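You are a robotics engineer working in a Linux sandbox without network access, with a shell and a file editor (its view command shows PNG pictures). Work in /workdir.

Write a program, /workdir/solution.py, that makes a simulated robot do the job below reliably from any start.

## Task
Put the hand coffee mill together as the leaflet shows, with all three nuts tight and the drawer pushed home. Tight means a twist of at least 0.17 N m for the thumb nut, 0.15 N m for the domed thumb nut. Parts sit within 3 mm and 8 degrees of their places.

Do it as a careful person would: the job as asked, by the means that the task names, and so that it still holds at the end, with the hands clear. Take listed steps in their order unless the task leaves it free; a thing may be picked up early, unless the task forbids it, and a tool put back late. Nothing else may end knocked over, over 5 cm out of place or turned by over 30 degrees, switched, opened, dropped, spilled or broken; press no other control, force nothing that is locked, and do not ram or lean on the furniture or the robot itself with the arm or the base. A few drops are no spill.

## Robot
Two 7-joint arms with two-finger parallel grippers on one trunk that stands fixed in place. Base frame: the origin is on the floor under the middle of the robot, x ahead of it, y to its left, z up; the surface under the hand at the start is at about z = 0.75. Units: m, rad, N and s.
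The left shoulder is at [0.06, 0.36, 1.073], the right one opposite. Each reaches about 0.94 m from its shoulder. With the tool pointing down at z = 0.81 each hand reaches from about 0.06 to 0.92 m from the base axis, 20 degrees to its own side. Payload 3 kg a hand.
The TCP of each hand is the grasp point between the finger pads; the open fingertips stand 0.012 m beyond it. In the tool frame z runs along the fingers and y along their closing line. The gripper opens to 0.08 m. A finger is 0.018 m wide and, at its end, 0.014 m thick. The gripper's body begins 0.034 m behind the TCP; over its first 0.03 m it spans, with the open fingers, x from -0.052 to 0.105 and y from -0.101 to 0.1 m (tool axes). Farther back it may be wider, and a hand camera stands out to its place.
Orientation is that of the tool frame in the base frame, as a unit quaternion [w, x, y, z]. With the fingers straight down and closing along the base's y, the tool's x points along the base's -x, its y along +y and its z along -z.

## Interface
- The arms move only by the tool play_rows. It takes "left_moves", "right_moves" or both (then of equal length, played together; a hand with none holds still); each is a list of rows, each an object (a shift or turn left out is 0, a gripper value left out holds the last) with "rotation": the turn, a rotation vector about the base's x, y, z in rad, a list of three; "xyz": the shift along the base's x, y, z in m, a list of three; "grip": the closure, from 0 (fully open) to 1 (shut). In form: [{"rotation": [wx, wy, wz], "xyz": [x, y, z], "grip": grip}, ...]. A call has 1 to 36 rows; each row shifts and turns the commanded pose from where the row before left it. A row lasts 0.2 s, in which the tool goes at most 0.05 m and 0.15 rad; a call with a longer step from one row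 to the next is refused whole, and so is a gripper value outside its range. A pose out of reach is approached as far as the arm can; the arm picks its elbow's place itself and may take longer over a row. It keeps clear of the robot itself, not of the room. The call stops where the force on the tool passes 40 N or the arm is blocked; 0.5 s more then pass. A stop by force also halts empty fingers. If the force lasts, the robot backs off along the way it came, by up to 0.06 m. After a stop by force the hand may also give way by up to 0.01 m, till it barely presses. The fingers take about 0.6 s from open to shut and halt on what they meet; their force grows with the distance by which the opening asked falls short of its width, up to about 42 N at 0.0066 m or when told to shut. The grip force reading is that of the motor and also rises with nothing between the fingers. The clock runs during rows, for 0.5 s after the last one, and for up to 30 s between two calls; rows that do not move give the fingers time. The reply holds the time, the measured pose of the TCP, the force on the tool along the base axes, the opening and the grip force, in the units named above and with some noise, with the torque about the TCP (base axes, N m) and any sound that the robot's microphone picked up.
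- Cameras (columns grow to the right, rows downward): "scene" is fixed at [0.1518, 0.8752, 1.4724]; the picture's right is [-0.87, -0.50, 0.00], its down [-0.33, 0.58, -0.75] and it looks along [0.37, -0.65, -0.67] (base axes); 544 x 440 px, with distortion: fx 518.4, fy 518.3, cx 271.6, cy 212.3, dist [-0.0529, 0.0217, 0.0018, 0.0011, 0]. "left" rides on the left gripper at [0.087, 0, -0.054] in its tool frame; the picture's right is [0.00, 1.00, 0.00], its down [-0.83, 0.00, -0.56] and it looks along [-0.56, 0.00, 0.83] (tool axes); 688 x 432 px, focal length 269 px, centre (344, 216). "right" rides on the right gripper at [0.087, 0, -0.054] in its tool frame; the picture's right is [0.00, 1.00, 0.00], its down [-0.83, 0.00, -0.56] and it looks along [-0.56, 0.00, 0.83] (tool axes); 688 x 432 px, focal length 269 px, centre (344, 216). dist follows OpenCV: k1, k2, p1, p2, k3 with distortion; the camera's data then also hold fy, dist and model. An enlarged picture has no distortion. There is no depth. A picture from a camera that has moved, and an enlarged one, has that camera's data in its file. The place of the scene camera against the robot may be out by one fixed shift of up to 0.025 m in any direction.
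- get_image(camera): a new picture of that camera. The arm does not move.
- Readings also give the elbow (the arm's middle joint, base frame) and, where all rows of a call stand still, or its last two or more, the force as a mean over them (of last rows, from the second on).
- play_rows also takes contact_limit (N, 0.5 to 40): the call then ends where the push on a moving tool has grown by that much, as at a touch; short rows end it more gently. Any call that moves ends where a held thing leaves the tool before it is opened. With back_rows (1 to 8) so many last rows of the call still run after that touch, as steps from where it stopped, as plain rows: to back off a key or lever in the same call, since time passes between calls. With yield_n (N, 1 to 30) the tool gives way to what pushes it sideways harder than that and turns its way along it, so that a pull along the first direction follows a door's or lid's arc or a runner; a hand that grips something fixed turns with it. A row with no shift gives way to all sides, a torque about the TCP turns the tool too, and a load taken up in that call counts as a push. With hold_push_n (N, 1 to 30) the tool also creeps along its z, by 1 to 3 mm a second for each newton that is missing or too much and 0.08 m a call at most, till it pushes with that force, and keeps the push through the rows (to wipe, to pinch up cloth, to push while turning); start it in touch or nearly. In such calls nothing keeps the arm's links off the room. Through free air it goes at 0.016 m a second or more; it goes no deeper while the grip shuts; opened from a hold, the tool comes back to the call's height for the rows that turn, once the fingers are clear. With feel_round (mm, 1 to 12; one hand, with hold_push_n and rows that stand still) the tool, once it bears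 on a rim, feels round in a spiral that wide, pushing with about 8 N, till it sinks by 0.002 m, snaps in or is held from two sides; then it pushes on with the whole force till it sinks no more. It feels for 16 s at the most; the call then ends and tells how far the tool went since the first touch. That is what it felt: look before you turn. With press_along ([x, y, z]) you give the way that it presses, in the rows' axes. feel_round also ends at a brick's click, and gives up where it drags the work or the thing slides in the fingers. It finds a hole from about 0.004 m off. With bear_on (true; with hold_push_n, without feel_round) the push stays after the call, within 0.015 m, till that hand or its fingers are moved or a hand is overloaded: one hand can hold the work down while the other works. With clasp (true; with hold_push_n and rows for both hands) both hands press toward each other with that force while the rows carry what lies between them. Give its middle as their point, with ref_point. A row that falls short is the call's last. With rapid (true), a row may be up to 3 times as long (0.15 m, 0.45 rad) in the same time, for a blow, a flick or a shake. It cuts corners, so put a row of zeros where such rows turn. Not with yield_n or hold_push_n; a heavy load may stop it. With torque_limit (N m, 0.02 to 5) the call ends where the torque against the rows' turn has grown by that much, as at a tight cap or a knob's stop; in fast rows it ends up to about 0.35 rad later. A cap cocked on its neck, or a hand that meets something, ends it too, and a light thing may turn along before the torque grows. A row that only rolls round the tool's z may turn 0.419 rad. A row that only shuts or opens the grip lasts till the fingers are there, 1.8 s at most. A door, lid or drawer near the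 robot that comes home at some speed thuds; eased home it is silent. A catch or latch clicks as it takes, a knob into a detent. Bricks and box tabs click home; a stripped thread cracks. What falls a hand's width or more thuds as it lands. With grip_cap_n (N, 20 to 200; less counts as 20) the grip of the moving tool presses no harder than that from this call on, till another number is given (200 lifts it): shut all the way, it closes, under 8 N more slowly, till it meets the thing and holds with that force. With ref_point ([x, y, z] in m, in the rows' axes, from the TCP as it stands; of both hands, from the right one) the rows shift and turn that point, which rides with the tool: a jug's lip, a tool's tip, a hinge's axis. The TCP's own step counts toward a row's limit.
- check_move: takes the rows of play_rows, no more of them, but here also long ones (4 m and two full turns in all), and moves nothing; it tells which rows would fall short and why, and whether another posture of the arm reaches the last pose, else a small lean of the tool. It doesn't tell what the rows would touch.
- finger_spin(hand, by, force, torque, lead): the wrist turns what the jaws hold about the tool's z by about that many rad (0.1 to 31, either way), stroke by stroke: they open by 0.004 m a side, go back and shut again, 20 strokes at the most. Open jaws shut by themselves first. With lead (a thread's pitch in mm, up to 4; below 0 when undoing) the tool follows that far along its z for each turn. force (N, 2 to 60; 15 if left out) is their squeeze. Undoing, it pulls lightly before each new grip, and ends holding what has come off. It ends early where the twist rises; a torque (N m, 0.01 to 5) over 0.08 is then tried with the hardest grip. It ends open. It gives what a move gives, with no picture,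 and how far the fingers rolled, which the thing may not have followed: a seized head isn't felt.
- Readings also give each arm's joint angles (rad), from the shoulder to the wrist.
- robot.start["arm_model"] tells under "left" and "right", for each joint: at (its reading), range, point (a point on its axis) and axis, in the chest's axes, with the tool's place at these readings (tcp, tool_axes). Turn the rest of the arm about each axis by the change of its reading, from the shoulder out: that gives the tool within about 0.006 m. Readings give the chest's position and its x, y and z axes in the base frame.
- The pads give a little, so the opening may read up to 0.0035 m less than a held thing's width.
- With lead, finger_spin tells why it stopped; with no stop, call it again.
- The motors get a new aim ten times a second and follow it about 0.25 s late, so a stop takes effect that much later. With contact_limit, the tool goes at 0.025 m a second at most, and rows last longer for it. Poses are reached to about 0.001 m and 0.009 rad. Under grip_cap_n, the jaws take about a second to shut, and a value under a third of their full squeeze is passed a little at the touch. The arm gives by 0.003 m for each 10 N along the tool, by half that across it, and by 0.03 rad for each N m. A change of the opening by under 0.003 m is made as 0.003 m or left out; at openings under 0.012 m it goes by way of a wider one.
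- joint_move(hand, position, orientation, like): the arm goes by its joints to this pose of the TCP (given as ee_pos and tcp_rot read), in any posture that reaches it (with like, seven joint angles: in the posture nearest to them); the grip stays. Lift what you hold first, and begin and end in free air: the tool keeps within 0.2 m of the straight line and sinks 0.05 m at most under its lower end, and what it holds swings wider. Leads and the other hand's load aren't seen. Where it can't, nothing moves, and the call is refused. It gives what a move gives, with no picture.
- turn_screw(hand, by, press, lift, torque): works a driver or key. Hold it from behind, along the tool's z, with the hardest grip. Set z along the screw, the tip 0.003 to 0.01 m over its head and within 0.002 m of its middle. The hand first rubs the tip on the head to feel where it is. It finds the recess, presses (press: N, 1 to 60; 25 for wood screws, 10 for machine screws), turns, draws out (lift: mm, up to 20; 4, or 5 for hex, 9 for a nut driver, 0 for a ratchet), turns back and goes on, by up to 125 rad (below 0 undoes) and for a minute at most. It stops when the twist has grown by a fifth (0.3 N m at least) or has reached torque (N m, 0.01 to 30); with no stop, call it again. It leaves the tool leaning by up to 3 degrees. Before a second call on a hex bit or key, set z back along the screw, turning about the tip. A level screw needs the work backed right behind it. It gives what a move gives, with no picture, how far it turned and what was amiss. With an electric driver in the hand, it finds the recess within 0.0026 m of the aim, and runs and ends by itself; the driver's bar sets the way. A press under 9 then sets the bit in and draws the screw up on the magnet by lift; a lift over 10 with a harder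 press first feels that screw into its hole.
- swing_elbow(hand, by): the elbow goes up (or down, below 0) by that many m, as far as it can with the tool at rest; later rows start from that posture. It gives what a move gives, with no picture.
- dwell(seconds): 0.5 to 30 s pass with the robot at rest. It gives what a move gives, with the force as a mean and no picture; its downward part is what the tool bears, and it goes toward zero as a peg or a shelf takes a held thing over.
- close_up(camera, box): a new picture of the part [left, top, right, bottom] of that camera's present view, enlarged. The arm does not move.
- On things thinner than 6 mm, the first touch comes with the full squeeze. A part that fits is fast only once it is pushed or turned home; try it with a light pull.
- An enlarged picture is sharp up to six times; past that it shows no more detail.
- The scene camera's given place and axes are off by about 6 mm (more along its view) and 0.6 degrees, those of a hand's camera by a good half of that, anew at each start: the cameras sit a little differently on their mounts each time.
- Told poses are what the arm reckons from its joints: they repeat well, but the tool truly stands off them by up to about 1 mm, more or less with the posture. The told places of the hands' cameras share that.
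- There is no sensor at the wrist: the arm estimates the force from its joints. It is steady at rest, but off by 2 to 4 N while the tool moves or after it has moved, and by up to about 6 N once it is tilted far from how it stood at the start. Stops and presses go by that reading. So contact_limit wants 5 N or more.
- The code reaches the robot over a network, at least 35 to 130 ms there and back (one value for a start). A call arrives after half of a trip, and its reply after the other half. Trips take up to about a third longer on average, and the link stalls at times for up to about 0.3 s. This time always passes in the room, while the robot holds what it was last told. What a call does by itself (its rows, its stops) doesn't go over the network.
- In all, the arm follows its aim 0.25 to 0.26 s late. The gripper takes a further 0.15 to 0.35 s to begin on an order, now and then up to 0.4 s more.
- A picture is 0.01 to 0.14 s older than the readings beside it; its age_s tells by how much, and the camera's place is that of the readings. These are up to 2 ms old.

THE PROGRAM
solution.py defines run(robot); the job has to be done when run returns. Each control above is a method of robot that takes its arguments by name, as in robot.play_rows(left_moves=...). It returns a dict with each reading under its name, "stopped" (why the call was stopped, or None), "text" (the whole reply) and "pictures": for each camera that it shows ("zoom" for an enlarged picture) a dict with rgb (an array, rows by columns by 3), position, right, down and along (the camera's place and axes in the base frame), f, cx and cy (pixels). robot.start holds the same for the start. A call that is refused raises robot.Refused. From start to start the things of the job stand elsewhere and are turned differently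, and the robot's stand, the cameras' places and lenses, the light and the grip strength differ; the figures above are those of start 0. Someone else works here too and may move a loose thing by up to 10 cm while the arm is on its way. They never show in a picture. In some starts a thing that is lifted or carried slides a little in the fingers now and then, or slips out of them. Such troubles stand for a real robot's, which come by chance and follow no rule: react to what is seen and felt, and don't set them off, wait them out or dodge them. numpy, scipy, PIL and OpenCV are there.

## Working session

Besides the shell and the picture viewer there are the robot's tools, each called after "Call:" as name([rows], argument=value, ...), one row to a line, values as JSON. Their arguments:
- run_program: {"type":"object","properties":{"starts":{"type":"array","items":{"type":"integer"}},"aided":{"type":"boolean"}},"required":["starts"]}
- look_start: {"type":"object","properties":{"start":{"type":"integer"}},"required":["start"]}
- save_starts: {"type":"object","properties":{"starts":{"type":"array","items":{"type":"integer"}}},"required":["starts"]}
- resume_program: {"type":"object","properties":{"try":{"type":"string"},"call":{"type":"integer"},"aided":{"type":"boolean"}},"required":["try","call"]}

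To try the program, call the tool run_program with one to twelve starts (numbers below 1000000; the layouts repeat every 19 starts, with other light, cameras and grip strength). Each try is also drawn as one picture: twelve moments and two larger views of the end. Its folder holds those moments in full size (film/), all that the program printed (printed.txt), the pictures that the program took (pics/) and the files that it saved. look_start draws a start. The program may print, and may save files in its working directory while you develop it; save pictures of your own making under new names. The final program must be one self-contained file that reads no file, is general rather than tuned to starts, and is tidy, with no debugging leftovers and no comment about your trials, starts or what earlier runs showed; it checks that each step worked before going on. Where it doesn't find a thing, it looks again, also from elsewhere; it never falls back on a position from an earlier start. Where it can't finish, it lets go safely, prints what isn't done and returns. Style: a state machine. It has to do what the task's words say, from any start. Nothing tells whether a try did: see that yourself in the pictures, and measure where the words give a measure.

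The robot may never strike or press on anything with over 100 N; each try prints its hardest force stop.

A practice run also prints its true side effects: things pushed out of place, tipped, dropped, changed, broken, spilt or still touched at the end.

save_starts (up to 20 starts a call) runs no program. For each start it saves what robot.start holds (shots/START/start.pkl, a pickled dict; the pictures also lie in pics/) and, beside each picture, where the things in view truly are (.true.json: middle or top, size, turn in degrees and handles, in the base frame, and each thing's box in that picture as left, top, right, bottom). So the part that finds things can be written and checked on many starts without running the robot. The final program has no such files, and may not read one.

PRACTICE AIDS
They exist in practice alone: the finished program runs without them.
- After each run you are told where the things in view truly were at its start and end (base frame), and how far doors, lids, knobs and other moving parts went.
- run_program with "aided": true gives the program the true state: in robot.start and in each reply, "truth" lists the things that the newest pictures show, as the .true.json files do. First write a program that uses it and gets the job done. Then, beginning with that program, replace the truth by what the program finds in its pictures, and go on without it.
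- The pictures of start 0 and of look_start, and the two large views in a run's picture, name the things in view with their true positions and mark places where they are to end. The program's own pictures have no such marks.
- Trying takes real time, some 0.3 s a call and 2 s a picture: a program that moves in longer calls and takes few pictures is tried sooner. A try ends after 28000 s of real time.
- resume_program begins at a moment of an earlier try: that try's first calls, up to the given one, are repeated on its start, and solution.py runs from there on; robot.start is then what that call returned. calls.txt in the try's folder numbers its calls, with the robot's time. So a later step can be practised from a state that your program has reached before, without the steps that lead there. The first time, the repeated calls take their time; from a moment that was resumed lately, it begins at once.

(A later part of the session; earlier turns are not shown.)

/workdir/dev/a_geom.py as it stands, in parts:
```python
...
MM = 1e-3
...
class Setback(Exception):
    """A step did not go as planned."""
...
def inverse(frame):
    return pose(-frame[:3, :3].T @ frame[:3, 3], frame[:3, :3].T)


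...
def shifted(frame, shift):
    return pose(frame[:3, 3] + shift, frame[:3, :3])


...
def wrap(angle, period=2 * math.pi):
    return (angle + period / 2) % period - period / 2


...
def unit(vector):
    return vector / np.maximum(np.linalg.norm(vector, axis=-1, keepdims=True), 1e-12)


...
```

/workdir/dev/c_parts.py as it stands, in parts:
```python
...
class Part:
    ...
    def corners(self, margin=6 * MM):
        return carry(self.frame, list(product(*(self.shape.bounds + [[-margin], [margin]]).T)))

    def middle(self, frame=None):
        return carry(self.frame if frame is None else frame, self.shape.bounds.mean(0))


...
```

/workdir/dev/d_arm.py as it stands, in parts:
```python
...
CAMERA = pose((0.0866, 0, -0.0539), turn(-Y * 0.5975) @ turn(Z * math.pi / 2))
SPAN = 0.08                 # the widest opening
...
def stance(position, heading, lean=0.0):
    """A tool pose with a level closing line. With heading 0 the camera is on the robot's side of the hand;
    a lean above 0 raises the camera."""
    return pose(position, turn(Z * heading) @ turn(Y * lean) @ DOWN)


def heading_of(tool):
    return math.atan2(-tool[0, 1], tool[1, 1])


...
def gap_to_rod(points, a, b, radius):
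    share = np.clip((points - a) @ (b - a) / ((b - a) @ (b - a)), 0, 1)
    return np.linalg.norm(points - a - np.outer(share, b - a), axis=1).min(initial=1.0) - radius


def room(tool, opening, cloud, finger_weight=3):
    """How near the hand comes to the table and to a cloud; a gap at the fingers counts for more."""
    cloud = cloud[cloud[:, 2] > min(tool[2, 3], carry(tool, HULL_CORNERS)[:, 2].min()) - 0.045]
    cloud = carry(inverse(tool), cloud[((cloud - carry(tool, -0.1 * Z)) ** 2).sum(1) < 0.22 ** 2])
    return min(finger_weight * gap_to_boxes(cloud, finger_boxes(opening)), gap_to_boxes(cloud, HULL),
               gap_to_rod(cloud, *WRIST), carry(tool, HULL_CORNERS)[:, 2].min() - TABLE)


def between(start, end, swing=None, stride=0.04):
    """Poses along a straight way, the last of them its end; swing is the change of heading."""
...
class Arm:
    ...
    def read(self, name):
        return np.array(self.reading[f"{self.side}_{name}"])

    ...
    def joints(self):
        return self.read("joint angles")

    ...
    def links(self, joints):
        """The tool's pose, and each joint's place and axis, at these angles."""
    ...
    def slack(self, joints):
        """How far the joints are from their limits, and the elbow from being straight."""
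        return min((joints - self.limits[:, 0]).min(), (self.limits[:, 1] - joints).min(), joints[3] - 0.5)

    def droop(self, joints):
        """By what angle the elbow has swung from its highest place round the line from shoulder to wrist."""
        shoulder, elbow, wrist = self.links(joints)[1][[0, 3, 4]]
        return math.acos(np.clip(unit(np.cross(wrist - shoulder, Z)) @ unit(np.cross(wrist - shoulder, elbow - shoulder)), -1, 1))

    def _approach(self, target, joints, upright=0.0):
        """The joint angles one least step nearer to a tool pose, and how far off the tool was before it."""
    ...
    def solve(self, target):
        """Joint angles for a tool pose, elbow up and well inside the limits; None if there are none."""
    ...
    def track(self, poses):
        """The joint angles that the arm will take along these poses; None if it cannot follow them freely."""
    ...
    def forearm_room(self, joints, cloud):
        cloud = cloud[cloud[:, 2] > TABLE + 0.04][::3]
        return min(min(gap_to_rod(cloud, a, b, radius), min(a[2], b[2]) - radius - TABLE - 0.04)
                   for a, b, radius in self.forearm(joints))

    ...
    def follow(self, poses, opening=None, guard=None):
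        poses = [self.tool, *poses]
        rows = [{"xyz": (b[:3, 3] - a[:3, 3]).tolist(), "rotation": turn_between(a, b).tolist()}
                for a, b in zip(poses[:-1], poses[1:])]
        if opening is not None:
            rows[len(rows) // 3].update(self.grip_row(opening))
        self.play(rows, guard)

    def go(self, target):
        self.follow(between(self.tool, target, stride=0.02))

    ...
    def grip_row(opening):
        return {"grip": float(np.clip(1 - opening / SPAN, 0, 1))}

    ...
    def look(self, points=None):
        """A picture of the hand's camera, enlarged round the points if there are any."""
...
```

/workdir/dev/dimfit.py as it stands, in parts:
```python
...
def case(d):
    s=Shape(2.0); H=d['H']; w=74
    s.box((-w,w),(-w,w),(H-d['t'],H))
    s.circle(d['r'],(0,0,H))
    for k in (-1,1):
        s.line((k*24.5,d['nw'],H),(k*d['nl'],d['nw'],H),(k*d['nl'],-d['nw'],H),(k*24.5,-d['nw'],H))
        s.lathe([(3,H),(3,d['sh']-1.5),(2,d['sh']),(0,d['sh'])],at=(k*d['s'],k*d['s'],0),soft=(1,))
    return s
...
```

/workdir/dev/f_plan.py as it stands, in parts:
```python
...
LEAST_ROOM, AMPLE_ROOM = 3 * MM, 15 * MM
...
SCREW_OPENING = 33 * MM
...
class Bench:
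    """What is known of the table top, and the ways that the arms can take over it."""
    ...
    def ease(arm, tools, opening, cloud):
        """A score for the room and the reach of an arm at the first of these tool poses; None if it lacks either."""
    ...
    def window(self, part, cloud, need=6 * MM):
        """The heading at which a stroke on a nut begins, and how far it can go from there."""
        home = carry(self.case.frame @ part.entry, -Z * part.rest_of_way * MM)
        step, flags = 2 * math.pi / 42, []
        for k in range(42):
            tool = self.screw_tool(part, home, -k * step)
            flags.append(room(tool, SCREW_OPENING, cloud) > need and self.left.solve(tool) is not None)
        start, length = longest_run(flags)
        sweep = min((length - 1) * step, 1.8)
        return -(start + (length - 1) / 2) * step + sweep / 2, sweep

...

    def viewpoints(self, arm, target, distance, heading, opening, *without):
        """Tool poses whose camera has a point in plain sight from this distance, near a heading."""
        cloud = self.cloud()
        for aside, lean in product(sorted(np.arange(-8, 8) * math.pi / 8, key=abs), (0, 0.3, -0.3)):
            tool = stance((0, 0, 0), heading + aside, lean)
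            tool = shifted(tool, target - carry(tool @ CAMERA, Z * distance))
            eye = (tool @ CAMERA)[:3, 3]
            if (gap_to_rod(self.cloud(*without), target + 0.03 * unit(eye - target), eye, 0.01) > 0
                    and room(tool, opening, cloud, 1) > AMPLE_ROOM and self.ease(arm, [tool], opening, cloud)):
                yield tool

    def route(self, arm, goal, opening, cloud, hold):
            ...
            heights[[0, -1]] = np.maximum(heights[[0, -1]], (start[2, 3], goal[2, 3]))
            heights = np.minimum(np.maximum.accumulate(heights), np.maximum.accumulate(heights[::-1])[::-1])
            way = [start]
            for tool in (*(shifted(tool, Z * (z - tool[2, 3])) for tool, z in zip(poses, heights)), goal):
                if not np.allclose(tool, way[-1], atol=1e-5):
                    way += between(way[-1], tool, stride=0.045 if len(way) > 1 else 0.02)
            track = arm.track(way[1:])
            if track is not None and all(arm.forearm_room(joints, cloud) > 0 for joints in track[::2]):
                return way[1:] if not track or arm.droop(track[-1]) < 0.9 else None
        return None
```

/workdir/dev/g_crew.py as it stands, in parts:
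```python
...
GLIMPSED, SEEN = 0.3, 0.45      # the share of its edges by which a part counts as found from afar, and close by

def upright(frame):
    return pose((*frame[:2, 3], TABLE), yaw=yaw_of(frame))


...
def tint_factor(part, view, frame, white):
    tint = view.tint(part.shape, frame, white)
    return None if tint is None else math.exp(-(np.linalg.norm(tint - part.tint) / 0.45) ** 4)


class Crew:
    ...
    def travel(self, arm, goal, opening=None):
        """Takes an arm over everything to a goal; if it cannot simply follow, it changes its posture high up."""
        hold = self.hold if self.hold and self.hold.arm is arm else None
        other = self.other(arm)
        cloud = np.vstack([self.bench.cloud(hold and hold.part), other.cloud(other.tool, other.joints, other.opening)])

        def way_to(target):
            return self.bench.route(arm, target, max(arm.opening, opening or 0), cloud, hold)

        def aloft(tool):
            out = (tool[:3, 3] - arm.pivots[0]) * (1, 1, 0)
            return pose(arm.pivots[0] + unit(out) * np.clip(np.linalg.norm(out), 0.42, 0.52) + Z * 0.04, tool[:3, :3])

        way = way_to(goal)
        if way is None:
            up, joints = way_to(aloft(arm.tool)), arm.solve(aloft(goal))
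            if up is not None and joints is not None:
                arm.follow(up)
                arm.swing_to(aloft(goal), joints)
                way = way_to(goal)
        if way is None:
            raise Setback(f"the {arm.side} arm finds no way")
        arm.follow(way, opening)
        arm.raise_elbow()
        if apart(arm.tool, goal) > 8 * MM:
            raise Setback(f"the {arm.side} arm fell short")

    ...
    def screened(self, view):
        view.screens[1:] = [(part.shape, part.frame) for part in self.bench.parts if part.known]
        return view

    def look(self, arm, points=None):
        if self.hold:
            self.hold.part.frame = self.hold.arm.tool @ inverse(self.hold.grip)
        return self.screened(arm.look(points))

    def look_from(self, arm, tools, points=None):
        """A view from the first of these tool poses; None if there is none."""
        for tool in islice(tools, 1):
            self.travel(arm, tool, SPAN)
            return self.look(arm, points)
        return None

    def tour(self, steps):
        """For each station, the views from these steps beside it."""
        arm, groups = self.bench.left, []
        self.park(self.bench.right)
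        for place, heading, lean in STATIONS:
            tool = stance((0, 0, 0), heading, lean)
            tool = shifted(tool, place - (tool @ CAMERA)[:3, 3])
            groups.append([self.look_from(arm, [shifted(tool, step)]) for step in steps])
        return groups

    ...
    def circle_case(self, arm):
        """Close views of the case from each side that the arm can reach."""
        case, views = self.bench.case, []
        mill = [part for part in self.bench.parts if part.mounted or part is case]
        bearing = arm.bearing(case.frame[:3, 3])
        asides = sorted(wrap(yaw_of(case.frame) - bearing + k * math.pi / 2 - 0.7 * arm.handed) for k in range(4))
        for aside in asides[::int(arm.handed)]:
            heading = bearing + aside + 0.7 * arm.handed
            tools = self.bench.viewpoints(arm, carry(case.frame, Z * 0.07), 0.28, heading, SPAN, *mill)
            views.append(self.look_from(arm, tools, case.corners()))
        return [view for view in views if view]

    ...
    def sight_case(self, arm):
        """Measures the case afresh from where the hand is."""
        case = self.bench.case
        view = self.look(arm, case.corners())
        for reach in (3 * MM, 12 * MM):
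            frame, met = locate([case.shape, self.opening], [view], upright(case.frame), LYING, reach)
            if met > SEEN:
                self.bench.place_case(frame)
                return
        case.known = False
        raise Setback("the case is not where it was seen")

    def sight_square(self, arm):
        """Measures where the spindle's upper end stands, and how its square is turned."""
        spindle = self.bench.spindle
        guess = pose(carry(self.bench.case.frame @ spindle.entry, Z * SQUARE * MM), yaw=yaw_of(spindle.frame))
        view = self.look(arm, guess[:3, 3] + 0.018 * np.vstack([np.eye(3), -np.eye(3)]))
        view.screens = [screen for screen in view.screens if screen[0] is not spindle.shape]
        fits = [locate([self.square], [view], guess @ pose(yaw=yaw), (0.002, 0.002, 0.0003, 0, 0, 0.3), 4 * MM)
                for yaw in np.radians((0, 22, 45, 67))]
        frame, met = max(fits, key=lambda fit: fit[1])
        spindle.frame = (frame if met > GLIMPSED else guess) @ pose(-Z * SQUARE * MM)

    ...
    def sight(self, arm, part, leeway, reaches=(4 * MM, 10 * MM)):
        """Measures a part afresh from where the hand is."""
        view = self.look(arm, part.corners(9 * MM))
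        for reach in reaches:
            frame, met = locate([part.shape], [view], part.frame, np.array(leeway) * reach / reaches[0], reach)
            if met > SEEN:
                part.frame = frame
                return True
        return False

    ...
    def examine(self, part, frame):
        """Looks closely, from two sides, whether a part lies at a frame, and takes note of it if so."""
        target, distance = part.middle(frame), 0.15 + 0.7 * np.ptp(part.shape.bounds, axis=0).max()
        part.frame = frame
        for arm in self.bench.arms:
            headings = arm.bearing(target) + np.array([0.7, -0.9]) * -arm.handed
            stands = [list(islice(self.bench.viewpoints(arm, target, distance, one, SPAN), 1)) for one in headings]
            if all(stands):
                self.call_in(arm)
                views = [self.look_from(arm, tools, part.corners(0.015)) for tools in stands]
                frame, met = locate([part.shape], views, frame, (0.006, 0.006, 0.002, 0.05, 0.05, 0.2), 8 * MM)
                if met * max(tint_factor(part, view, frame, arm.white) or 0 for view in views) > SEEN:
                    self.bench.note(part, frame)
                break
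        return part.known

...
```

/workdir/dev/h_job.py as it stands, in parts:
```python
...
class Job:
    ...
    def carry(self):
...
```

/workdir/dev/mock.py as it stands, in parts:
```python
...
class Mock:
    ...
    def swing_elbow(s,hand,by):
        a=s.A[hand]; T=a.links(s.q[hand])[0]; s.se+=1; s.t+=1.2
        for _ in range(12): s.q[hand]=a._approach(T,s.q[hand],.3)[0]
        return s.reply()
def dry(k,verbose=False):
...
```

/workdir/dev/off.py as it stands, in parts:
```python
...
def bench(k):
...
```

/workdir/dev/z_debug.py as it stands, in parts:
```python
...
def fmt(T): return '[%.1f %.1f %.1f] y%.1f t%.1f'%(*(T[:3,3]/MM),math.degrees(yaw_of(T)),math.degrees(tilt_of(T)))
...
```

```bash
cd /workdir; for s in 40 41 42; do echo == $s; grep -E "spot|calib|orient" runs/019_start$s/log.txt | head -14 | sed 's/np.float64//g; s/ t0\.[0-9]//g; s/tint.*//' | cut -c1-170; done; grep -n -B3 -A3 "fell short" runs/019_start42/log.txt | cut -c1-200; grep -h "track" runs/019_start*/log.txt | head
```

```text
== 40
  46.2 c38    spot case 0.14 [658.3 202.7 755.2] y9.1 | 0.10 [657.0 206.3 749.3] y8.9 | 0.04 [543.9 417.8 749.5] y1.1 
  46.2 c38    calib left [ 0.6  -2.18  4.25] [ 0.0027  0.0018 -0.0079] met 0.63 [657.6 205.6 751.1] y9.6
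  46.2 c38    orient [657.6 205.6 751.1] y-170.4 tops [(0.63), (0.54)] fronts [67, -52, -18, -16]
  69.3 c46    calib left [-0.06 -3.68  5.62] [-0.0016  0.0034 -0.0083] met 0.73 [657.6 205.8 750.4] y-170.3
  69.3 c46    orient [657.6 205.8 750.4] y9.7 tops [(0.73), (0.62)] fronts [0, -11, -1, -8]
  69.3 c46    spot drawer 0.29 [811.7 -94.6 751.2] y-55.2 | 0.16 [902.9 -31.4 751.0] y124.8 | 0.05 [496.1 466.2 749.8] y-178.9 
  90.4 c50    spot hopper 0.24 [668.0 590.6 751.5] y136.7 | 0.04 [667.3 607.4 750.6] y128.3 | 0.04 [677.1 595.5 750.3] y128.9 
  90.4 c50    spot crank 0.46 [410.6 313.5 749.7] y-64.5 | 0.15 [825.9 419.0 747.9] y90.4 | 0.14 [825.8 462.2 747.7] y-90.4 
  90.4 c50    spot ring burr 0.29 [606.1 407.3 750.2] y15.1 | 0.22 [606.1 407.3 750.2] y55.2 | 0.04 [714.7 402.9 750.6] y37.7 
 116.2 c54    spot spindle 0.32 [521.7 323.5 750.0] y0.0 | 0.06 [521.9 314.6 750.4] y-0.0 | 0.06 [533.5 -288.3 749.9] y0.0 
 127.0 c58    spot collar 0.36 [682.8 369.4 751.1] y0.0 | 0.01 [853.7 125.0 750.5] y0.0 | 0.01 [849.9 417.4 750.8] y-0.0 
 127.0 c58    spot first thumb nut 0.42 [672.7 48.4 750.5] y0.0 | 0.41 [470.1 48.5 749.7] y0.0 | 0.10 [685.2 594.8 749.8] y-0.0 
 127.0 c58    spot second thumb nut 0.41 [470.1 48.5 749.7] y0.0 | 0.10 [685.2 594.8 749.8] y-0.0 | 0.09 [869.9 149.6 750.3] y0.0 
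 127.0 c58    spot domed nut 0.41 [604.0 -69.9 750.1] y0.0 | 0.15 [599.3 -57.7 751.7] y0.0 | 0.11 [806.4 -202.3 749.1] y-0.0 
== 41
  44.4 c38    spot case 0.23 [664.3 263.8 749.9] y94.8 | 0.07 [664.0 273.8 751.2] y94.4 | 0.06 [542.8 419.5 749.7] y0.7 
  44.4 c38    calib left [ 0.63 -2.23  1.15] [-0.002  -0.0044 -0.0059] met 0.60 [664.7 264.0 750.1] y95.2
  44.4 c38    orient [664.7 264.0 750.1] y-84.8 tops [(0.6), (0.5)] fronts [23, -42, -24, -17]
  66.5 c46    calib left [ 0.19 -3.21  3.  ] [-0.0019 -0.0038 -0.0062] met 0.70 [664.7 263.8 748.0] y-84.8
  66.5 c46    orient [664.7 263.8 748.0] y-84.8 tops [(0.7), (0.58)] fronts [-2, 0, -3, -9]
  66.5 c46    spot drawer 0.37 [491.0 21.3 747.2] y-1.1 | 0.13 [493.0 131.1 747.1] y179.0 | 0.10 [494.3 175.1 746.9] y178.7 
  66.5 c46    spot hopper 0.28 [692.4 541.0 748.9] y176.3 | 0.00 [856.2 145.9 748.6] y59.7 | 0.00 [857.1 129.9 748.7] y150.3 
  66.5 c46    spot crank 0.40 [724.2 109.8 746.6] y-94.5 | 0.16 [825.8 465.0 744.4] y-89.6 | 0.13 [825.9 242.7 747.0] y-88.5 
  66.5 c46    spot ring burr 0.21 [532.9 332.0 747.8] y178.9 | 0.21 [532.9 332.1 747.8] y-0.7 | 0.05 [712.8 417.5 748.9] y54.6 
 106.1 c50    spot spindle 0.35 [655.3 106.5 747.0] y-0.0 | 0.07 [813.0 222.7 749.8] y0.0 | 0.07 [470.3 389.3 750.4] y-0.0 
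 106.1 c50    spot collar 0.40 [766.2 395.0 748.8] y0.0 | 0.04 [879.6 128.3 750.0] y-0.0 | 0.02 [567.6 392.0 751.8] y-0.0 
 106.1 c50    spot first thumb nut 0.45 [786.6 37.1 748.0] y0.0 | 0.41 [666.7 -5.3 748.1] y0.0 | 0.11 [765.3 535.5 748.4] y0.0 
 106.1 c50    spot second thumb nut 0.41 [666.7 -5.3 748.1] y0.0 | 0.15 [709.3 564.2 749.4] y-0.0 | 0.11 [765.3 535.5 748.4] y0.0 
 106.1 c50    spot domed nut 0.19 [572.5 392.8 747.5] y0.0 | 0.14 [985.5 416.1 750.3] y-0.0 | 0.12 [571.9 305.5 751.8] y-0.0 
== 42
  45.1 c38    spot case 0.08 [686.2 289.6 747.6] y57.8 | 0.07 [674.6 545.3 749.9] y0.8 | 0.06 [696.1 292.4 747.9] y57.6 
  45.1 c38    calib left [ 4.78  1.03 -6.3 ] [-0.0067 -0.0012  0.002 ] met 0.66 [694.7 293.8 747.8] y56.7
  45.1 c38    orient [694.7 293.8 747.8] y56.7 tops [(0.66), (0.57)] fronts [18, 1, -12, -15]
  65.9 c46    calib left [ 4.97  2.15 -8.18] [-0.0044 -0.0031  0.0027] met 0.77 [694.6 293.7 749.4] y56.7
  65.9 c46    orient [694.6 293.7 749.4] y56.7 tops [(0.77), (0.67)] fronts [15, 5, 3, -9]
  65.9 c46    spot drawer 0.43 [506.5 55.0 749.9] y128.9 | 0.17 [523.2 68.3 749.9] y128.9 | 0.06 [501.8 63.3 749.4] y134.5 
  65.9 c46    spot hopper 0.29 [428.0 484.4 749.7] y102.9 | 0.02 [447.1 485.3 751.0] y90.6 | 0.00 [617.9 -156.0 749.9] y90.4 
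  65.9 c46    spot crank 0.53 [626.7 33.2 749.8] y99.0 | 0.12 [828.6 159.7 749.9] y-89.1 | 0.10 [942.8 -263.7 749.7] y-27.6 
  65.9 c46    spot ring burr 0.32 [499.7 310.5 750.2] y19.8 | 0.27 [499.7 310.6 750.5] y38.2 | 0.26 [499.8 310.6 750.4] y154.9 
  65.9 c46    spot spindle 0.30 [625.0 599.6 750.4] y-0.0 | 0.07 [982.6 -274.2 750.1] y-0.0 | 0.05 [876.8 160.0 750.2] y0.0 
 108.6 c50    spot collar 0.49 [528.4 220.8 749.6] y-0.0 | 0.03 [882.5 99.8 749.6] y0.0 | 0.01 [843.0 391.0 749.1] y0.0 
 108.6 c50    spot first thumb nut 0.40 [723.9 98.4 749.5] y0.0 | 0.40 [774.2 89.5 749.7] y0.0 | 0.14 [418.8 563.6 749.0] y0.0 
 108.6 c50    spot second thumb nut 0.40 [774.2 89.5 749.7] y0.0 | 0.14 [418.8 563.6 749.0] y0.0 | 0.13 [845.8 92.0 752.0] y-0.0 
 108.6 c50    spot domed nut 0.33 [463.2 208.3 750.6] y0.0 | 0.21 [988.5 71.8 750.0] y0.0 | 0.19 [500.1 311.1 749.1] y-0.0 
103- 466.6 c203 FIND ring burr
104- 485.1 c211    call joint_move 4.4s None  q [0.52, -0.31, 0.03, 2.45, -0.61, 0.57, -2.09]
105- 494.2 c217    spot ring burr 0.28 [499.5 310.8 750.4] y19.4 t0.1 | 0.28 [611.5 -222.6 773.7] y-81.3 t90.1 | 0.25 [580.8 -227.6 773.6] y-82.0 t89.9 tint [[0.05, 0.05], [-0.02, 0.09]]
106: 524.6 c220   SETBACK the left arm fell short
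107- 524.6 c220 RECOVER ring burr
108- 524.6 c220 PLAN ring burr
109- 524.6 c220 FIND ring burr
110: 528.2 c221   SETBACK the left arm fell short
111- 528.2 c221 RECOVER ring burr
112- 528.2 c221 PLAN ring burr
113- 528.2 c221 FIND ring burr
```

```bash
cd /workdir; grep -n -E "fit|SETBACK|move" runs/019_start42/log.txt | cut -c1-170 | head -40
```

```text
13: 108.6 c50    fit d000 examine spindle met 0.72 d [-0.6 -0.2 -1.5] [0.  0.2 0. ] [624.5 599.4 748.8] y0.0 t0.2
18: 125.0 c54    fit d001 examine domed met 0.58 d [-0.1 -0.3 -1.3] [-0.   0.1  0. ] [463.1 207.9 749.3] y0.0 t0.1
20: 125.0 c54   move left case at [694.6 293.7 749.4] y56.7 t0.0 h1.0>-0.3 lean -0.00>-0.00 to [694.6 293.7 749.4] y-18.3 t0.0 cpu 4.4
22: 134.1 c56    fit d002 sight case met 0.83 d [-0.4 -0.4  0.2] [ 0.1 -0.1 -0.1] [694.2 293.3 749.5] y56.6 t0.1
25: 141.5 c64    fit d003 sight case met 0.80 d [-1.6  0.6  0.2] [ 0.1 -0.2  0.1] [693.8 294.2 753.9] y56.6 t0.8
28: 144.5 c66    fit d004 sight case met 0.77 d [-0.7 -0.   0.1] [-0.  -0.1 -0.3] [692.7 293.9 766.7] y-18.4 t0.5
31: 150.4 c73    fit d005 sight case met 0.82 d [-0.3 -0.3 -0.6] [-0.  -0.   0.4] [694.2 294.4 749.4] y-17.7 t0.1
34: 150.4 c73   move left spindle at [624.5 599.4 748.8] y0.0 t0.2 h-1.0>-1.4 lean 0.30>0.30 fit cpu 2.8
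36: 159.3 c75    fit d006 sight spindle met 0.67 d [-0.   0.6  0.2] [-0.  -0.   0.1] [624.4 600.0 749.0] y0.1 t0.2
39: 166.5 c83    fit d007 sight spindle met 0.69 d [-0.4 -0.1 -0.2] [ 0.   0.4 -0. ] [623.8 600.3 768.4] y0.1 t0.5
42: 171.8 c85    fit d008 sight spindle met 0.00 d [0. 0. 0.] [0. 0. 0.] rel [0.4 -0.4 110.5] y-0.0 t0.2
43: 171.8 c85    fit d009 sight spindle met 0.00 d [0. 0. 0.] [0. 0. 0.] rel [0.4 -0.4 110.5] y-0.0 t0.2
44: 171.8 c85   SETBACK the spindle does not sit in the fingers as it should
48: 175.8 c88    fit d010 sight spindle met 0.48 d [ 0.1  0.2 -0.1] [-0.  0.  0.] [599.6 500.3 764.2] y-17.8 t0.3
51: 182.3 c95    fit d011 sight spindle met 0.73 d [-0.9 -0.8 -0.2] [-0.   0.1 -0. ] [599.8 500.1 749.8] y-17.2 t0.1
53: 182.3 c95   move left spindle at [599.8 500.1 749.8] y-17.2 t0.1 h-1.1>-1.1 lean -0.00>-0.00 fit cpu 0.4
55: 185.1 c97    fit d012 sight spindle met 0.74 d [ 0.1  0.1 -0.5] [-0.1  0.   0.1] [599.9 500.2 749.3] y-17.2 t0.1
58: 192.3 c105    fit d013 sight spindle met 0.71 d [ 0.3  0.2 -0.2] [-0.2 -0.3  0. ] [600.1 500.6 769.1] y-17.2 t0.3
61: 195.3 c107    fit d014 sight spindle met 0.77 d [ 0.6 -0.5  0. ] [-0.  0.  0.] rel [1.0 0.3 109.7] y-0.0 t0.3
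62: 195.3 c108    fit d015 sight_case case met 0.84 d [ 0.4  0.4 -0.5] [ 0.  -0.   0.2] [694.6 294.8 749.5] y-17.5 t0.0
64: 200.2 c113    fit d016 sight spindle met 0.87 d [-0.4  0.6  0.5] [-0.3  0.1 -0. ] rel [0.5 0.6 72.3] y-0.1 t0.1
65: 200.2 c114    fit d017 sight_case case met 0.80 d [-0.  -0.3 -0.6] [ 0. -0. -0.] [694.6 294.5 749.4] y-17.6 t0.0
69: 208.0 c122    fit d018 sight_case case met 0.84 d [-0.3  0.1 -0.5] [ 0. -0.  0.] [694.2 294.5 749.5] y-17.5 t0.0
70: 208.0 c123    fit d019 sight spindle met 0.86 d [-0.1 -0.1 -0. ] [-0.2 -0.3  0. ] rel [-0.1 0.1 54.3] y0.4 t0.3
73: 223.9 c131    call joint_move 4.3s None  q [0.49, -0.31, 0.02, 2.46, -0.59, 0.54, -2.14]
75: 263.3 c141    fit d020 examine ring met 0.21 d [ 1.7  0.7 -0.2] [-1.   0.9 -6.5] [581.4 -225.6 773.1] y-91.2 t90.9
76: 263.3 c141   SETBACK the ring burr is nowhere to be seen
81: 317.1 c157    fit d021 examine ring met 0.17 d [-0.3 -2.  -0.7] [-0.8  1.7 -0.8] [249.3 44.3 768.9] y0.6 t57.5
82: 317.1 c157   SETBACK the ring burr is nowhere to be seen
86: 335.3 c165    call joint_move 4.3s None  q [0.6, -0.3, 0.01, 2.44, -0.64, 0.61, -2.03]
88: 345.3 c171   SETBACK the ring burr is nowhere to be seen
93: 388.4 c183   SETBACK the ring burr is nowhere to be seen
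98: 459.6 c199    fit d022 examine ring met 0.17 d [-2.5 -1.1  1.2] [-2.  -1.9  1.2] [243.5 -129.8 770.9] y49.2 t63.4
99: 466.6 c203    fit d023 examine ring met 0.29 d [-4.1  0.6  0.6] [ 0.2 -2.5 -0.5] [241.6 -91.5 770.1] y46.4 t64.0
100: 466.6 c203   SETBACK the ring burr is nowhere to be seen
104: 485.1 c211    call joint_move 4.4s None  q [0.52, -0.31, 0.03, 2.45, -0.61, 0.57, -2.09]
106: 524.6 c220   SETBACK the left arm fell short
110: 528.2 c221   SETBACK the left arm fell short
114: 535.8 c225    call joint_move 3.9s None  q [0.98, -0.27, -0.02, 2.38, -0.7, 0.74, -1.82]
116: 559.3 c235    call joint_move 4.2s None  q [0.67, -0.3, -0.03, 2.43, -0.66, 0.63, -2.0]
```

```bash
cd /workdir; python3 - <<'E'
p='dev/g_crew.py'; s=open(p).read()
s=s.replace('''    def look(self, arm, points=None):
        if self.hold:
            self.hold.part.frame = self.hold.arm.tool @ inverse(self.hold.grip)
        return self.screened(arm.look(points))
''','''    def look(self, arm, part=None, margin=9 * MM):
        """A view from where the hand is, enlarged round a part if one is given."""
        if self.hold:
            self.hold.part.frame = self.hold.arm.tool @ inverse(self.hold.grip)
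        return self.screened(arm.look(part and part.corners(margin)))
''')
s=s.replace("def look_from(self, arm, tools, points=None):","def look_from(self, arm, tools, part=None):")
s=s.replace("            return self.look(arm, points)","            return self.look(arm, part, 15 * MM)")
s=s.replace("self.look_from(arm, tools, case.corners())","self.look_from(arm, tools, case)")
s=s.replace("view = self.look(arm, case.corners())","view = self.look(arm, case)")
s=s.replace("view = self.look(arm, guess[:3, 3] + 0.018 * np.vstack([np.eye(3), -np.eye(3)]))","view = self.screened(arm.look(guess[:3, 3] + 0.018 * np.vstack([np.eye(3), -np.eye(3)])))")
s=s.replace("view = self.look(arm, part.corners(9 * MM))","view = self.look(arm, part)")
s=s.replace("self.look_from(arm, tools, part.corners(0.015))","self.look_from(arm, tools, part)")
open(p,'w').write(s)
p='dev/d_arm.py'; s=open(p).read()
s=s.replace("        if opening is not None:\n            rows[len(rows) // 3].update(self.grip_row(opening))","        if opening is not None:\n            rows = rows or [{}]\n            rows[len(rows) // 3].update(self.grip_row(opening))")
open(p,'w').write(s)
E
cat > dev/t9.py <<'E'
__name__='x'; exec(open('/workdir/dev/mock.py').read())
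SETBACKS_A_STEP=1
_r=Bench.route
def route(b,arm,goal,opening,cloud,hold):
    w=_r(b,arm,goal,opening,cloud,hold)
    if w is None:
        start=arm.tool; short=wrap(heading_of(goal)-heading_of(start))
        print('  no route',arm.side,fmt(start),'h%.2f'%heading_of(start),'->',fmt(goal),'h%.2f'%heading_of(goal),arm.joints.round(2),'solve',np.round(arm.solve(goal),2) if arm.solve(goal) is not None else None)
        for sw in (short,short-math.copysign(2*math.pi,short)):
            P=between(start,goal,sw,.03); q=arm.joints; out=None
            for i,t in enumerate(P):
                for _ in range(3): q,e=arm._approach(t,q)
                if e>.002 or arm.slack(q)<.06: out='fails at %d/%d e %.3f q %s'%(i,len(P),e,q.round(2)); break
            print('     swing %.2f'%sw,out or 'tracks; end %s droop %.2f forearm %.3f'%(q.round(2),arm.droop(q),arm.forearm_room(q,cloud)))
    return w
Bench.route=route
for k in map(int,sys.argv[1:]): dry(k)
E
OMP_NUM_THREADS=1 python3 dev/t9.py 0 2 3 2>&1 | cut -c1-250
```

```text
  no route right [502.5 289.1 967.5] yaw 170.7 tilt 162.85 h-0.16 -> [552.9 253.0 997.6] yaw -167.0 tilt 180.00 h0.23 [-1.74 -1.97  0.58  1.09  2.26  1.92  0.86] solve [0.89 0.96 0.   0.78 0.   1.41 0.67]
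     swing 0.39 fails at 0/6 e 0.000 q [-1.76 -1.95  0.59  1.08  2.29  1.93  0.78]
     swing -5.89 fails at 0/46 e 0.000 q [-1.76 -1.93  0.58  1.02  2.23  1.93  0.99]
  no route right [502.5 289.1 967.5] yaw 170.7 tilt 162.85 h-0.16 -> [352.9 69.7 1113.0] yaw 170.7 tilt 162.85 h-0.16 [-1.74 -1.97  0.58  1.09  2.26  1.92  0.86] solve [ 1.09 -0.17 -0.03  2.18 -0.33  1.04  1.38]
     swing 0.00 fails at 0/11 e 0.000 q [-1.69 -2.03  0.58  1.25  2.24  1.99  0.8 ]
     swing -6.28 fails at 0/47 e 0.000 q [-1.74 -1.95  0.58  1.06  2.23  1.95  0.99]
   in GRASP ['grasp', 'grasp', 'call_in', 'circle_case', 'look_from', 'travel'] [350.0 550.0 1150.0] yaw 180.0 tilt 180.00 [-0.4 -0.7 -0.1  2.5 -0.1  1.3 -0.5]
drawer: the right arm finds no way
  no route right [502.5 289.1 967.5] yaw 170.7 tilt 162.85 h-0.16 -> [350.0 -450.0 1150.0] yaw 180.0 tilt 180.00 h-0.00 [-1.74 -1.97  0.58  1.09  2.26  1.92  0.86] solve [-0.3  -0.83  0.    2.59 -0.    1.38 -0.3 ]
     swing 0.16 fails at 0/26 e 0.000 q [-1.69 -2.05  0.59  1.28  2.25  1.99  0.78]
     swing -6.12 fails at 0/48 e 0.000 q [-1.73 -1.98  0.58  1.14  2.22  1.97  0.95]
  no route right [502.5 289.1 967.5] yaw 170.7 tilt 162.85 h-0.16 -> [352.9 69.7 1113.0] yaw 170.7 tilt 162.85 h-0.16 [-1.74 -1.97  0.58  1.09  2.26  1.92  0.86] solve [ 1.09 -0.17 -0.03  2.18 -0.33  1.04  1.38]
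     swing 0.00 fails at 0/11 e 0.000 q [-1.69 -2.03  0.58  1.25  2.24  1.99  0.8 ]
     swing -6.28 fails at 0/47 e 0.000 q [-1.74 -1.95  0.58  1.06  2.23  1.95  0.99]
Not done: drawer.
== 0: 751 s, 147 calls, 110 pics, 0 jm, 4 se, cpu 22 {'views left': 4, ('things', 'domed nut', 'GRASP', 'left'): -11, ('things', 'domed nut', 'CARRY', 'left'): -11}
  no route right [543.3 99.1 1001.8] yaw -136.5 tilt 134.16 h0.76 -> [665.8 219.5 1010.6] yaw 55.0 tilt 162.81 h-2.18 [ 0.62  0.33 -0.03  2.04 -1.38 -0.13  1.26] solve [ 0.75  0.92  0.01  0.89  0.07  1.03 -3.38]
     swing -2.94 fails at 19/30 e 0.000 q [ 0.71  0.98  0.16  0.72 -0.2   1.48  2.03]
     swing 3.34 fails at 0/33 e 0.003 q [ 0.22  0.36  0.42  2.11 -0.95 -0.07  0.68]
  no route right [543.3 99.1 1001.8] yaw -136.5 tilt 134.16 h0.76 -> [437.0 -1.9 1113.0] yaw -136.5 tilt 134.16 h0.76 [ 0.62  0.33 -0.03  2.04 -1.38 -0.13  1.26] solve [ 0.76 -0.33  0.    2.66 -0.    0.01  0.  ]
     swing 0.00 fails at 3/7 e 0.009 q [ 0.81 -0.05 -0.09  2.51 -0.2  -0.12  0.17]
     swing -6.28 fails at 10/47 e 0.000 q [ 1.07  0.36 -0.13  1.79 -0.81  1.22  2.04]
   in GRASP ['grasp', 'grasp', 'call_in', 'circle_case', 'look_from', 'travel'] [350.0 550.0 1150.0] yaw 180.0 tilt 180.00 [-0.6 -0.7 -0.   2.5 -0.   1.3 -0.6]
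drawer: the right arm finds no way
Not done: drawer.
== 2: 757 s, 140 calls, 101 pics, 0 jm, 1 se, cpu 19 {'views left': 4}
  no route left [350.0 550.0 1150.0] yaw -180.0 tilt 180.00 h0.00 -> [664.0 232.0 972.4] yaw 94.3 tilt 180.00 h-1.50 [-0.45 -0.68 -0.1   2.5  -0.07  1.33 -0.51] solve [ 0.21  0.31 -0.    1.92  0.    0.91 -1.29]
     swing -1.50 tracks; end [ 0.03  0.32  0.19  1.92 -0.07  0.91 -1.24] droop 0.06 forearm -0.006
     swing 4.79 fails at 17/36 e 0.000 q [-0.83 -0.38  0.71  2.4   0.28  1.05  2.1 ]
  no route left [568.7 252.2 1113.1] yaw 94.3 tilt 180.00 h-1.50 -> [664.0 232.0 972.4] yaw 94.3 tilt 180.00 h-1.50 [ 0.21 -0.11 -0.    2.09  0.    1.16 -1.29] solve [ 0.21  0.31 -0.    1.92  0.    0.91 -1.29]
     swing -0.00 tracks; end [ 0.21  0.31 -0.    1.92  0.    0.91 -1.29] droop 0.00 forearm -0.008
     swing 6.28 fails at 24/47 e 0.000 q [ 0.19  0.1   0.02  2.03 -0.    1.01  2.06]
   in TIGHTEN ['tighten', 'travel'] [568.7 252.2 1113.1] yaw 94.3 tilt 180.00 [ 0.2 -0.1 -0.   2.1  0.   1.2 -1.3]
domed nut: the left arm finds no way
Not done: domed nut, drawer.
== 3: 667 s, 158 calls, 103 pics, 1 jm, 4 se, cpu 25 {'views left': 4}
```

```bash
cd /workdir; python3 - <<'E'
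p='dev/d_arm.py'; s=open(p).read()
s=s.replace('''            for _ in range(3):
                joints, error = self._approach(target, joints)
            if error > 2 * MM or self.slack(joints) < least:
''','''            for _ in range(7):
                joints, error = self._approach(target, joints)
                if error < 2 * MM:
                    break
            if error > 2 * MM or self.slack(joints) < least:
''')
open(p,'w').write(s)
p='dev/f_plan.py'; s=open(p).read()
s=s.replace('''            flags.append(room(tool, SCREW_OPENING, cloud) > need and self.left.solve(tool) is not None)
''','''            joints = self.left.solve(tool) if room(tool, SCREW_OPENING, cloud) > need else None
            flags.append(joints is not None and self.left.forearm_room(joints, cloud) > 0.7 * need)
''')
s=s.replace('''    def viewpoints(self, arm, target, distance, heading, opening, *without):
        """Tool poses whose camera has a point in plain sight from this distance, near a heading."""
        cloud = self.cloud()
        for aside, lean in product(sorted(np.arange(-8, 8) * math.pi / 8, key=abs), (0, 0.3, -0.3)):
            tool = stance((0, 0, 0), heading + aside, lean)
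            tool = shifted(tool, target - carry(tool @ CAMERA, Z * distance))
            eye = (tool @ CAMERA)[:3, 3]
            if (gap_to_rod(self.cloud(*without), target + 0.03 * unit(eye - target), eye, 0.01) > 0
                    and room(tool, opening, cloud, 1) > AMPLE_ROOM and self.ease(arm, [tool], opening, cloud)):
                yield tool
''','''    def viewpoints(self, arm, target, radius, heading, leans):
        """Tool poses near a heading whose camera has the ball of this radius round a target in plain sight."""
        cloud = self.cloud()
        around = cloud[np.linalg.norm(cloud - target, axis=1) > radius + 0.02]
        for aside, lean in product(sorted(np.arange(-8, 8) * math.pi / 8, key=abs), leans):
            tool = stance((0, 0, 0), heading + aside, lean)
            tool = shifted(tool, target - carry(tool @ CAMERA, Z * (0.15 + 1.2 * radius)))
            if (gap_to_rod(around, target, (tool @ CAMERA)[:3, 3], 0.01) > 0
                    and room(tool, SPAN, cloud, 1) > 22 * MM and self.ease(arm, [tool], SPAN, cloud)):
                yield tool
''')
s=s.replace("arm.droop(track[-1]) < 0.9","arm.droop(track[-1]) < 0.7")
open(p,'w').write(s)
p='dev/g_crew.py'; s=open(p).read()
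s=s.replace('''        mill = [part for part in self.bench.parts if part.mounted or part is case]
''','')
s=s.replace("tools = self.bench.viewpoints(arm, carry(case.frame, Z * 0.07), 0.28, heading, SPAN, *mill)","tools = self.bench.viewpoints(arm, carry(case.frame, Z * 0.07), 0.11, heading, (-0.3, 0, 0.3))")
s=s.replace("target, distance = part.middle(frame), 0.15 + 0.7 * np.ptp(part.shape.bounds, axis=0).max()","target, radius = part.middle(frame), np.ptp(part.shape.bounds, axis=0).max() / 2")
s=s.replace("stands = [list(islice(self.bench.viewpoints(arm, target, distance, one, SPAN), 1)) for one in headings]","stands = [list(islice(self.bench.viewpoints(arm, target, radius, one, (0, 0.3)), 2)) for one in headings]")
s=s.replace('''                views = [self.look_from(arm, tools, part) for tools in stands]
''','''                views = [view for view in (self.look_from(arm, tools, part) for tools in stands) if view]
''')
s=s.replace("if met * max(tint_factor(part, view, frame, arm.white) or 0 for view in views) > SEEN:","if any(met * (tint_factor(part, view, frame, arm.white) or 0) > SEEN for view in views):")
s=s.replace('''        """A view from the first of these tool poses; None if there is none."""
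        for tool in islice(tools, 1):
            self.travel(arm, tool, SPAN)
            return self.look(arm, part, 15 * MM)
''','''        """A view from the first of these tool poses that the arm gets to; None if there is none."""
        for tool in islice(tools, 3):
            with suppress(NoWay):
                self.travel(arm, tool, SPAN)
                return self.look(arm, part, 15 * MM)
''')
s=s.replace('raise Setback(f"the {arm.side} arm finds no way")','raise NoWay(f"the {arm.side} arm finds no way")')
s=s.replace('raise Setback(f"the {arm.side} arm fell short")','raise NoWay(f"the {arm.side} arm fell short")')
s=s.replace('''def upright(frame):''','''class NoWay(Setback):
    """An arm cannot get to where it was to go."""


def upright(frame):''')
s=s.replace('''            groups.append([self.look_from(arm, [shifted(tool, step)]) for step in steps])
        return groups''','''            groups.append([self.look_from(arm, [shifted(tool, step)]) for step in steps])
        return [group for group in groups if all(group)]''')
open(p,'w').write(s)
p='dev/mock.py'; s=open(p).read()
s=s.replace("        for _ in range(12): s.q[hand]=a._approach(T,s.q[hand],.3)[0]\n","""        for _ in range(60):
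            q=s.q[hand]; t,pv,ax=a.links(q); J=np.vstack([np.cross(ax,t[:3,3]-pv).T,.3*ax.T]); n=np.linalg.svd(J)[2][-1]
            c=[a._approach(T,a._approach(T,q+d*n)[0])[0] for d in(-.06,0,.06)]; c=[x for x in c if a.slack(x)>0] or [q]; s.q[hand]=min(c,key=a.droop)
""")
open(p,'w').write(s)
E
(OMP_NUM_THREADS=1 python3 dev/t9.py 0 2 3 4 5 6 7 8 9 > mock1.txt 2>&1 &); OMP_NUM_THREADS=1 timeout 560 python3 dev/t9.py 10 11 12 13 14 15 16 17 18 1 > mock2.txt 2>&1; cat mock1.txt mock2.txt | grep -v -E "no route|swing" | cut -c1-250
```

```text
Traceback (most recent call last):
  File "/workdir/dev/t9.py", line 17, in <module>
    for k in map(int,sys.argv[1:]): dry(k)
                                    ~~~^^^
  File "<string>", line 81, in dry
  File "h_job", line 43, in run
  File "<string>", line 77, in w
  File "<string>", line 59, in grasp
  File "h_job", line 114, in grasp
  File "g_crew", line 88, in call_in
  File "<string>", line 47, in cal
AssertionError
```

```bash
cd /workdir; cat mock1.txt | cut -c1-250 | head -30; tail -c 1500 mock2.txt; ps aux | grep t9 | head -3; free -m
```

```text
 106.8 1113.0] yaw -144.4 tilt 134.16 h0.62 [-1.77 -0.25  2.84  2.09 -1.31  0.28  1.68] solve [ 1.06 -0.33  0.05  2.52 -1.01  0.4   1.34]
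     swing 0.00 fails at 0/6 e 0.000 q [-1.76 -0.16  2.85  2.17 -1.3   0.3   1.66]
     swing -6.28 fails at 0/47 e 0.000 q [-1.74 -0.24  2.86  2.09 -1.23  0.41  1.73]
  no route right [349.5 228.9 1001.8] yaw -144.4 tilt 134.16 h0.62 -> [485.3 333.5 1012.5] yaw 58.5 tilt 162.81 h-2.12 [-1.77 -0.25  2.84  2.09 -1.31  0.28  1.68] solve [ 1.02  0.77  0.    1.16  0.    0.91 -3.14]
     swing -2.74 fails at 0/29 e 0.000 q [-1.77 -0.26  2.87  2.07 -1.15  0.37  1.61]
     swing 3.54 fails at 0/35 e 0.000 q [-1.82 -0.26  2.86  2.09 -1.23  0.18  1.51]
  no route right [349.5 228.9 1001.8] yaw -144.4 tilt 134.16 h0.62 -> [289.5 106.8 1113.0] yaw -144.4 tilt 134.16 h0.62 [-1.77 -0.25  2.84  2.09 -1.31  0.28  1.68] solve [ 1.06 -0.33  0.05  2.52 -1.01  0.4   1.34]
     swing 0.00 fails at 0/6 e 0.000 q [-1.76 -0.16  2.85  2.17 -1.3   0.3   1.66]
     swing -6.28 fails at 0/47 e 0.000 q [-1.74 -0.24  2.86  2.09 -1.23  0.41  1.73]
Traceback (most recent call last):
  File "/workdir/dev/t9.py", line 17, in <module>
    for k in map(int,sys.argv[1:]): dry(k)
                                    ~~~^^^
  File "<string>", line 81, in dry
  File "h_job", line 43, in run
  File "<string>", line 77, in w
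  File "<string>", line 59, in grasp
  File "h_job", line 114, in grasp
  File "g_crew", line 88, in call_in
  File "<string>", line 47, in cal
AssertionError
agent     4022  0.0  0.0   4320  2648 ?        S    02:31   0:00 grep t9
               total        used        free      shared  buff/cache   available
Mem:            3984         386        3476          13         349        3598
Swap:              0           0           0
```

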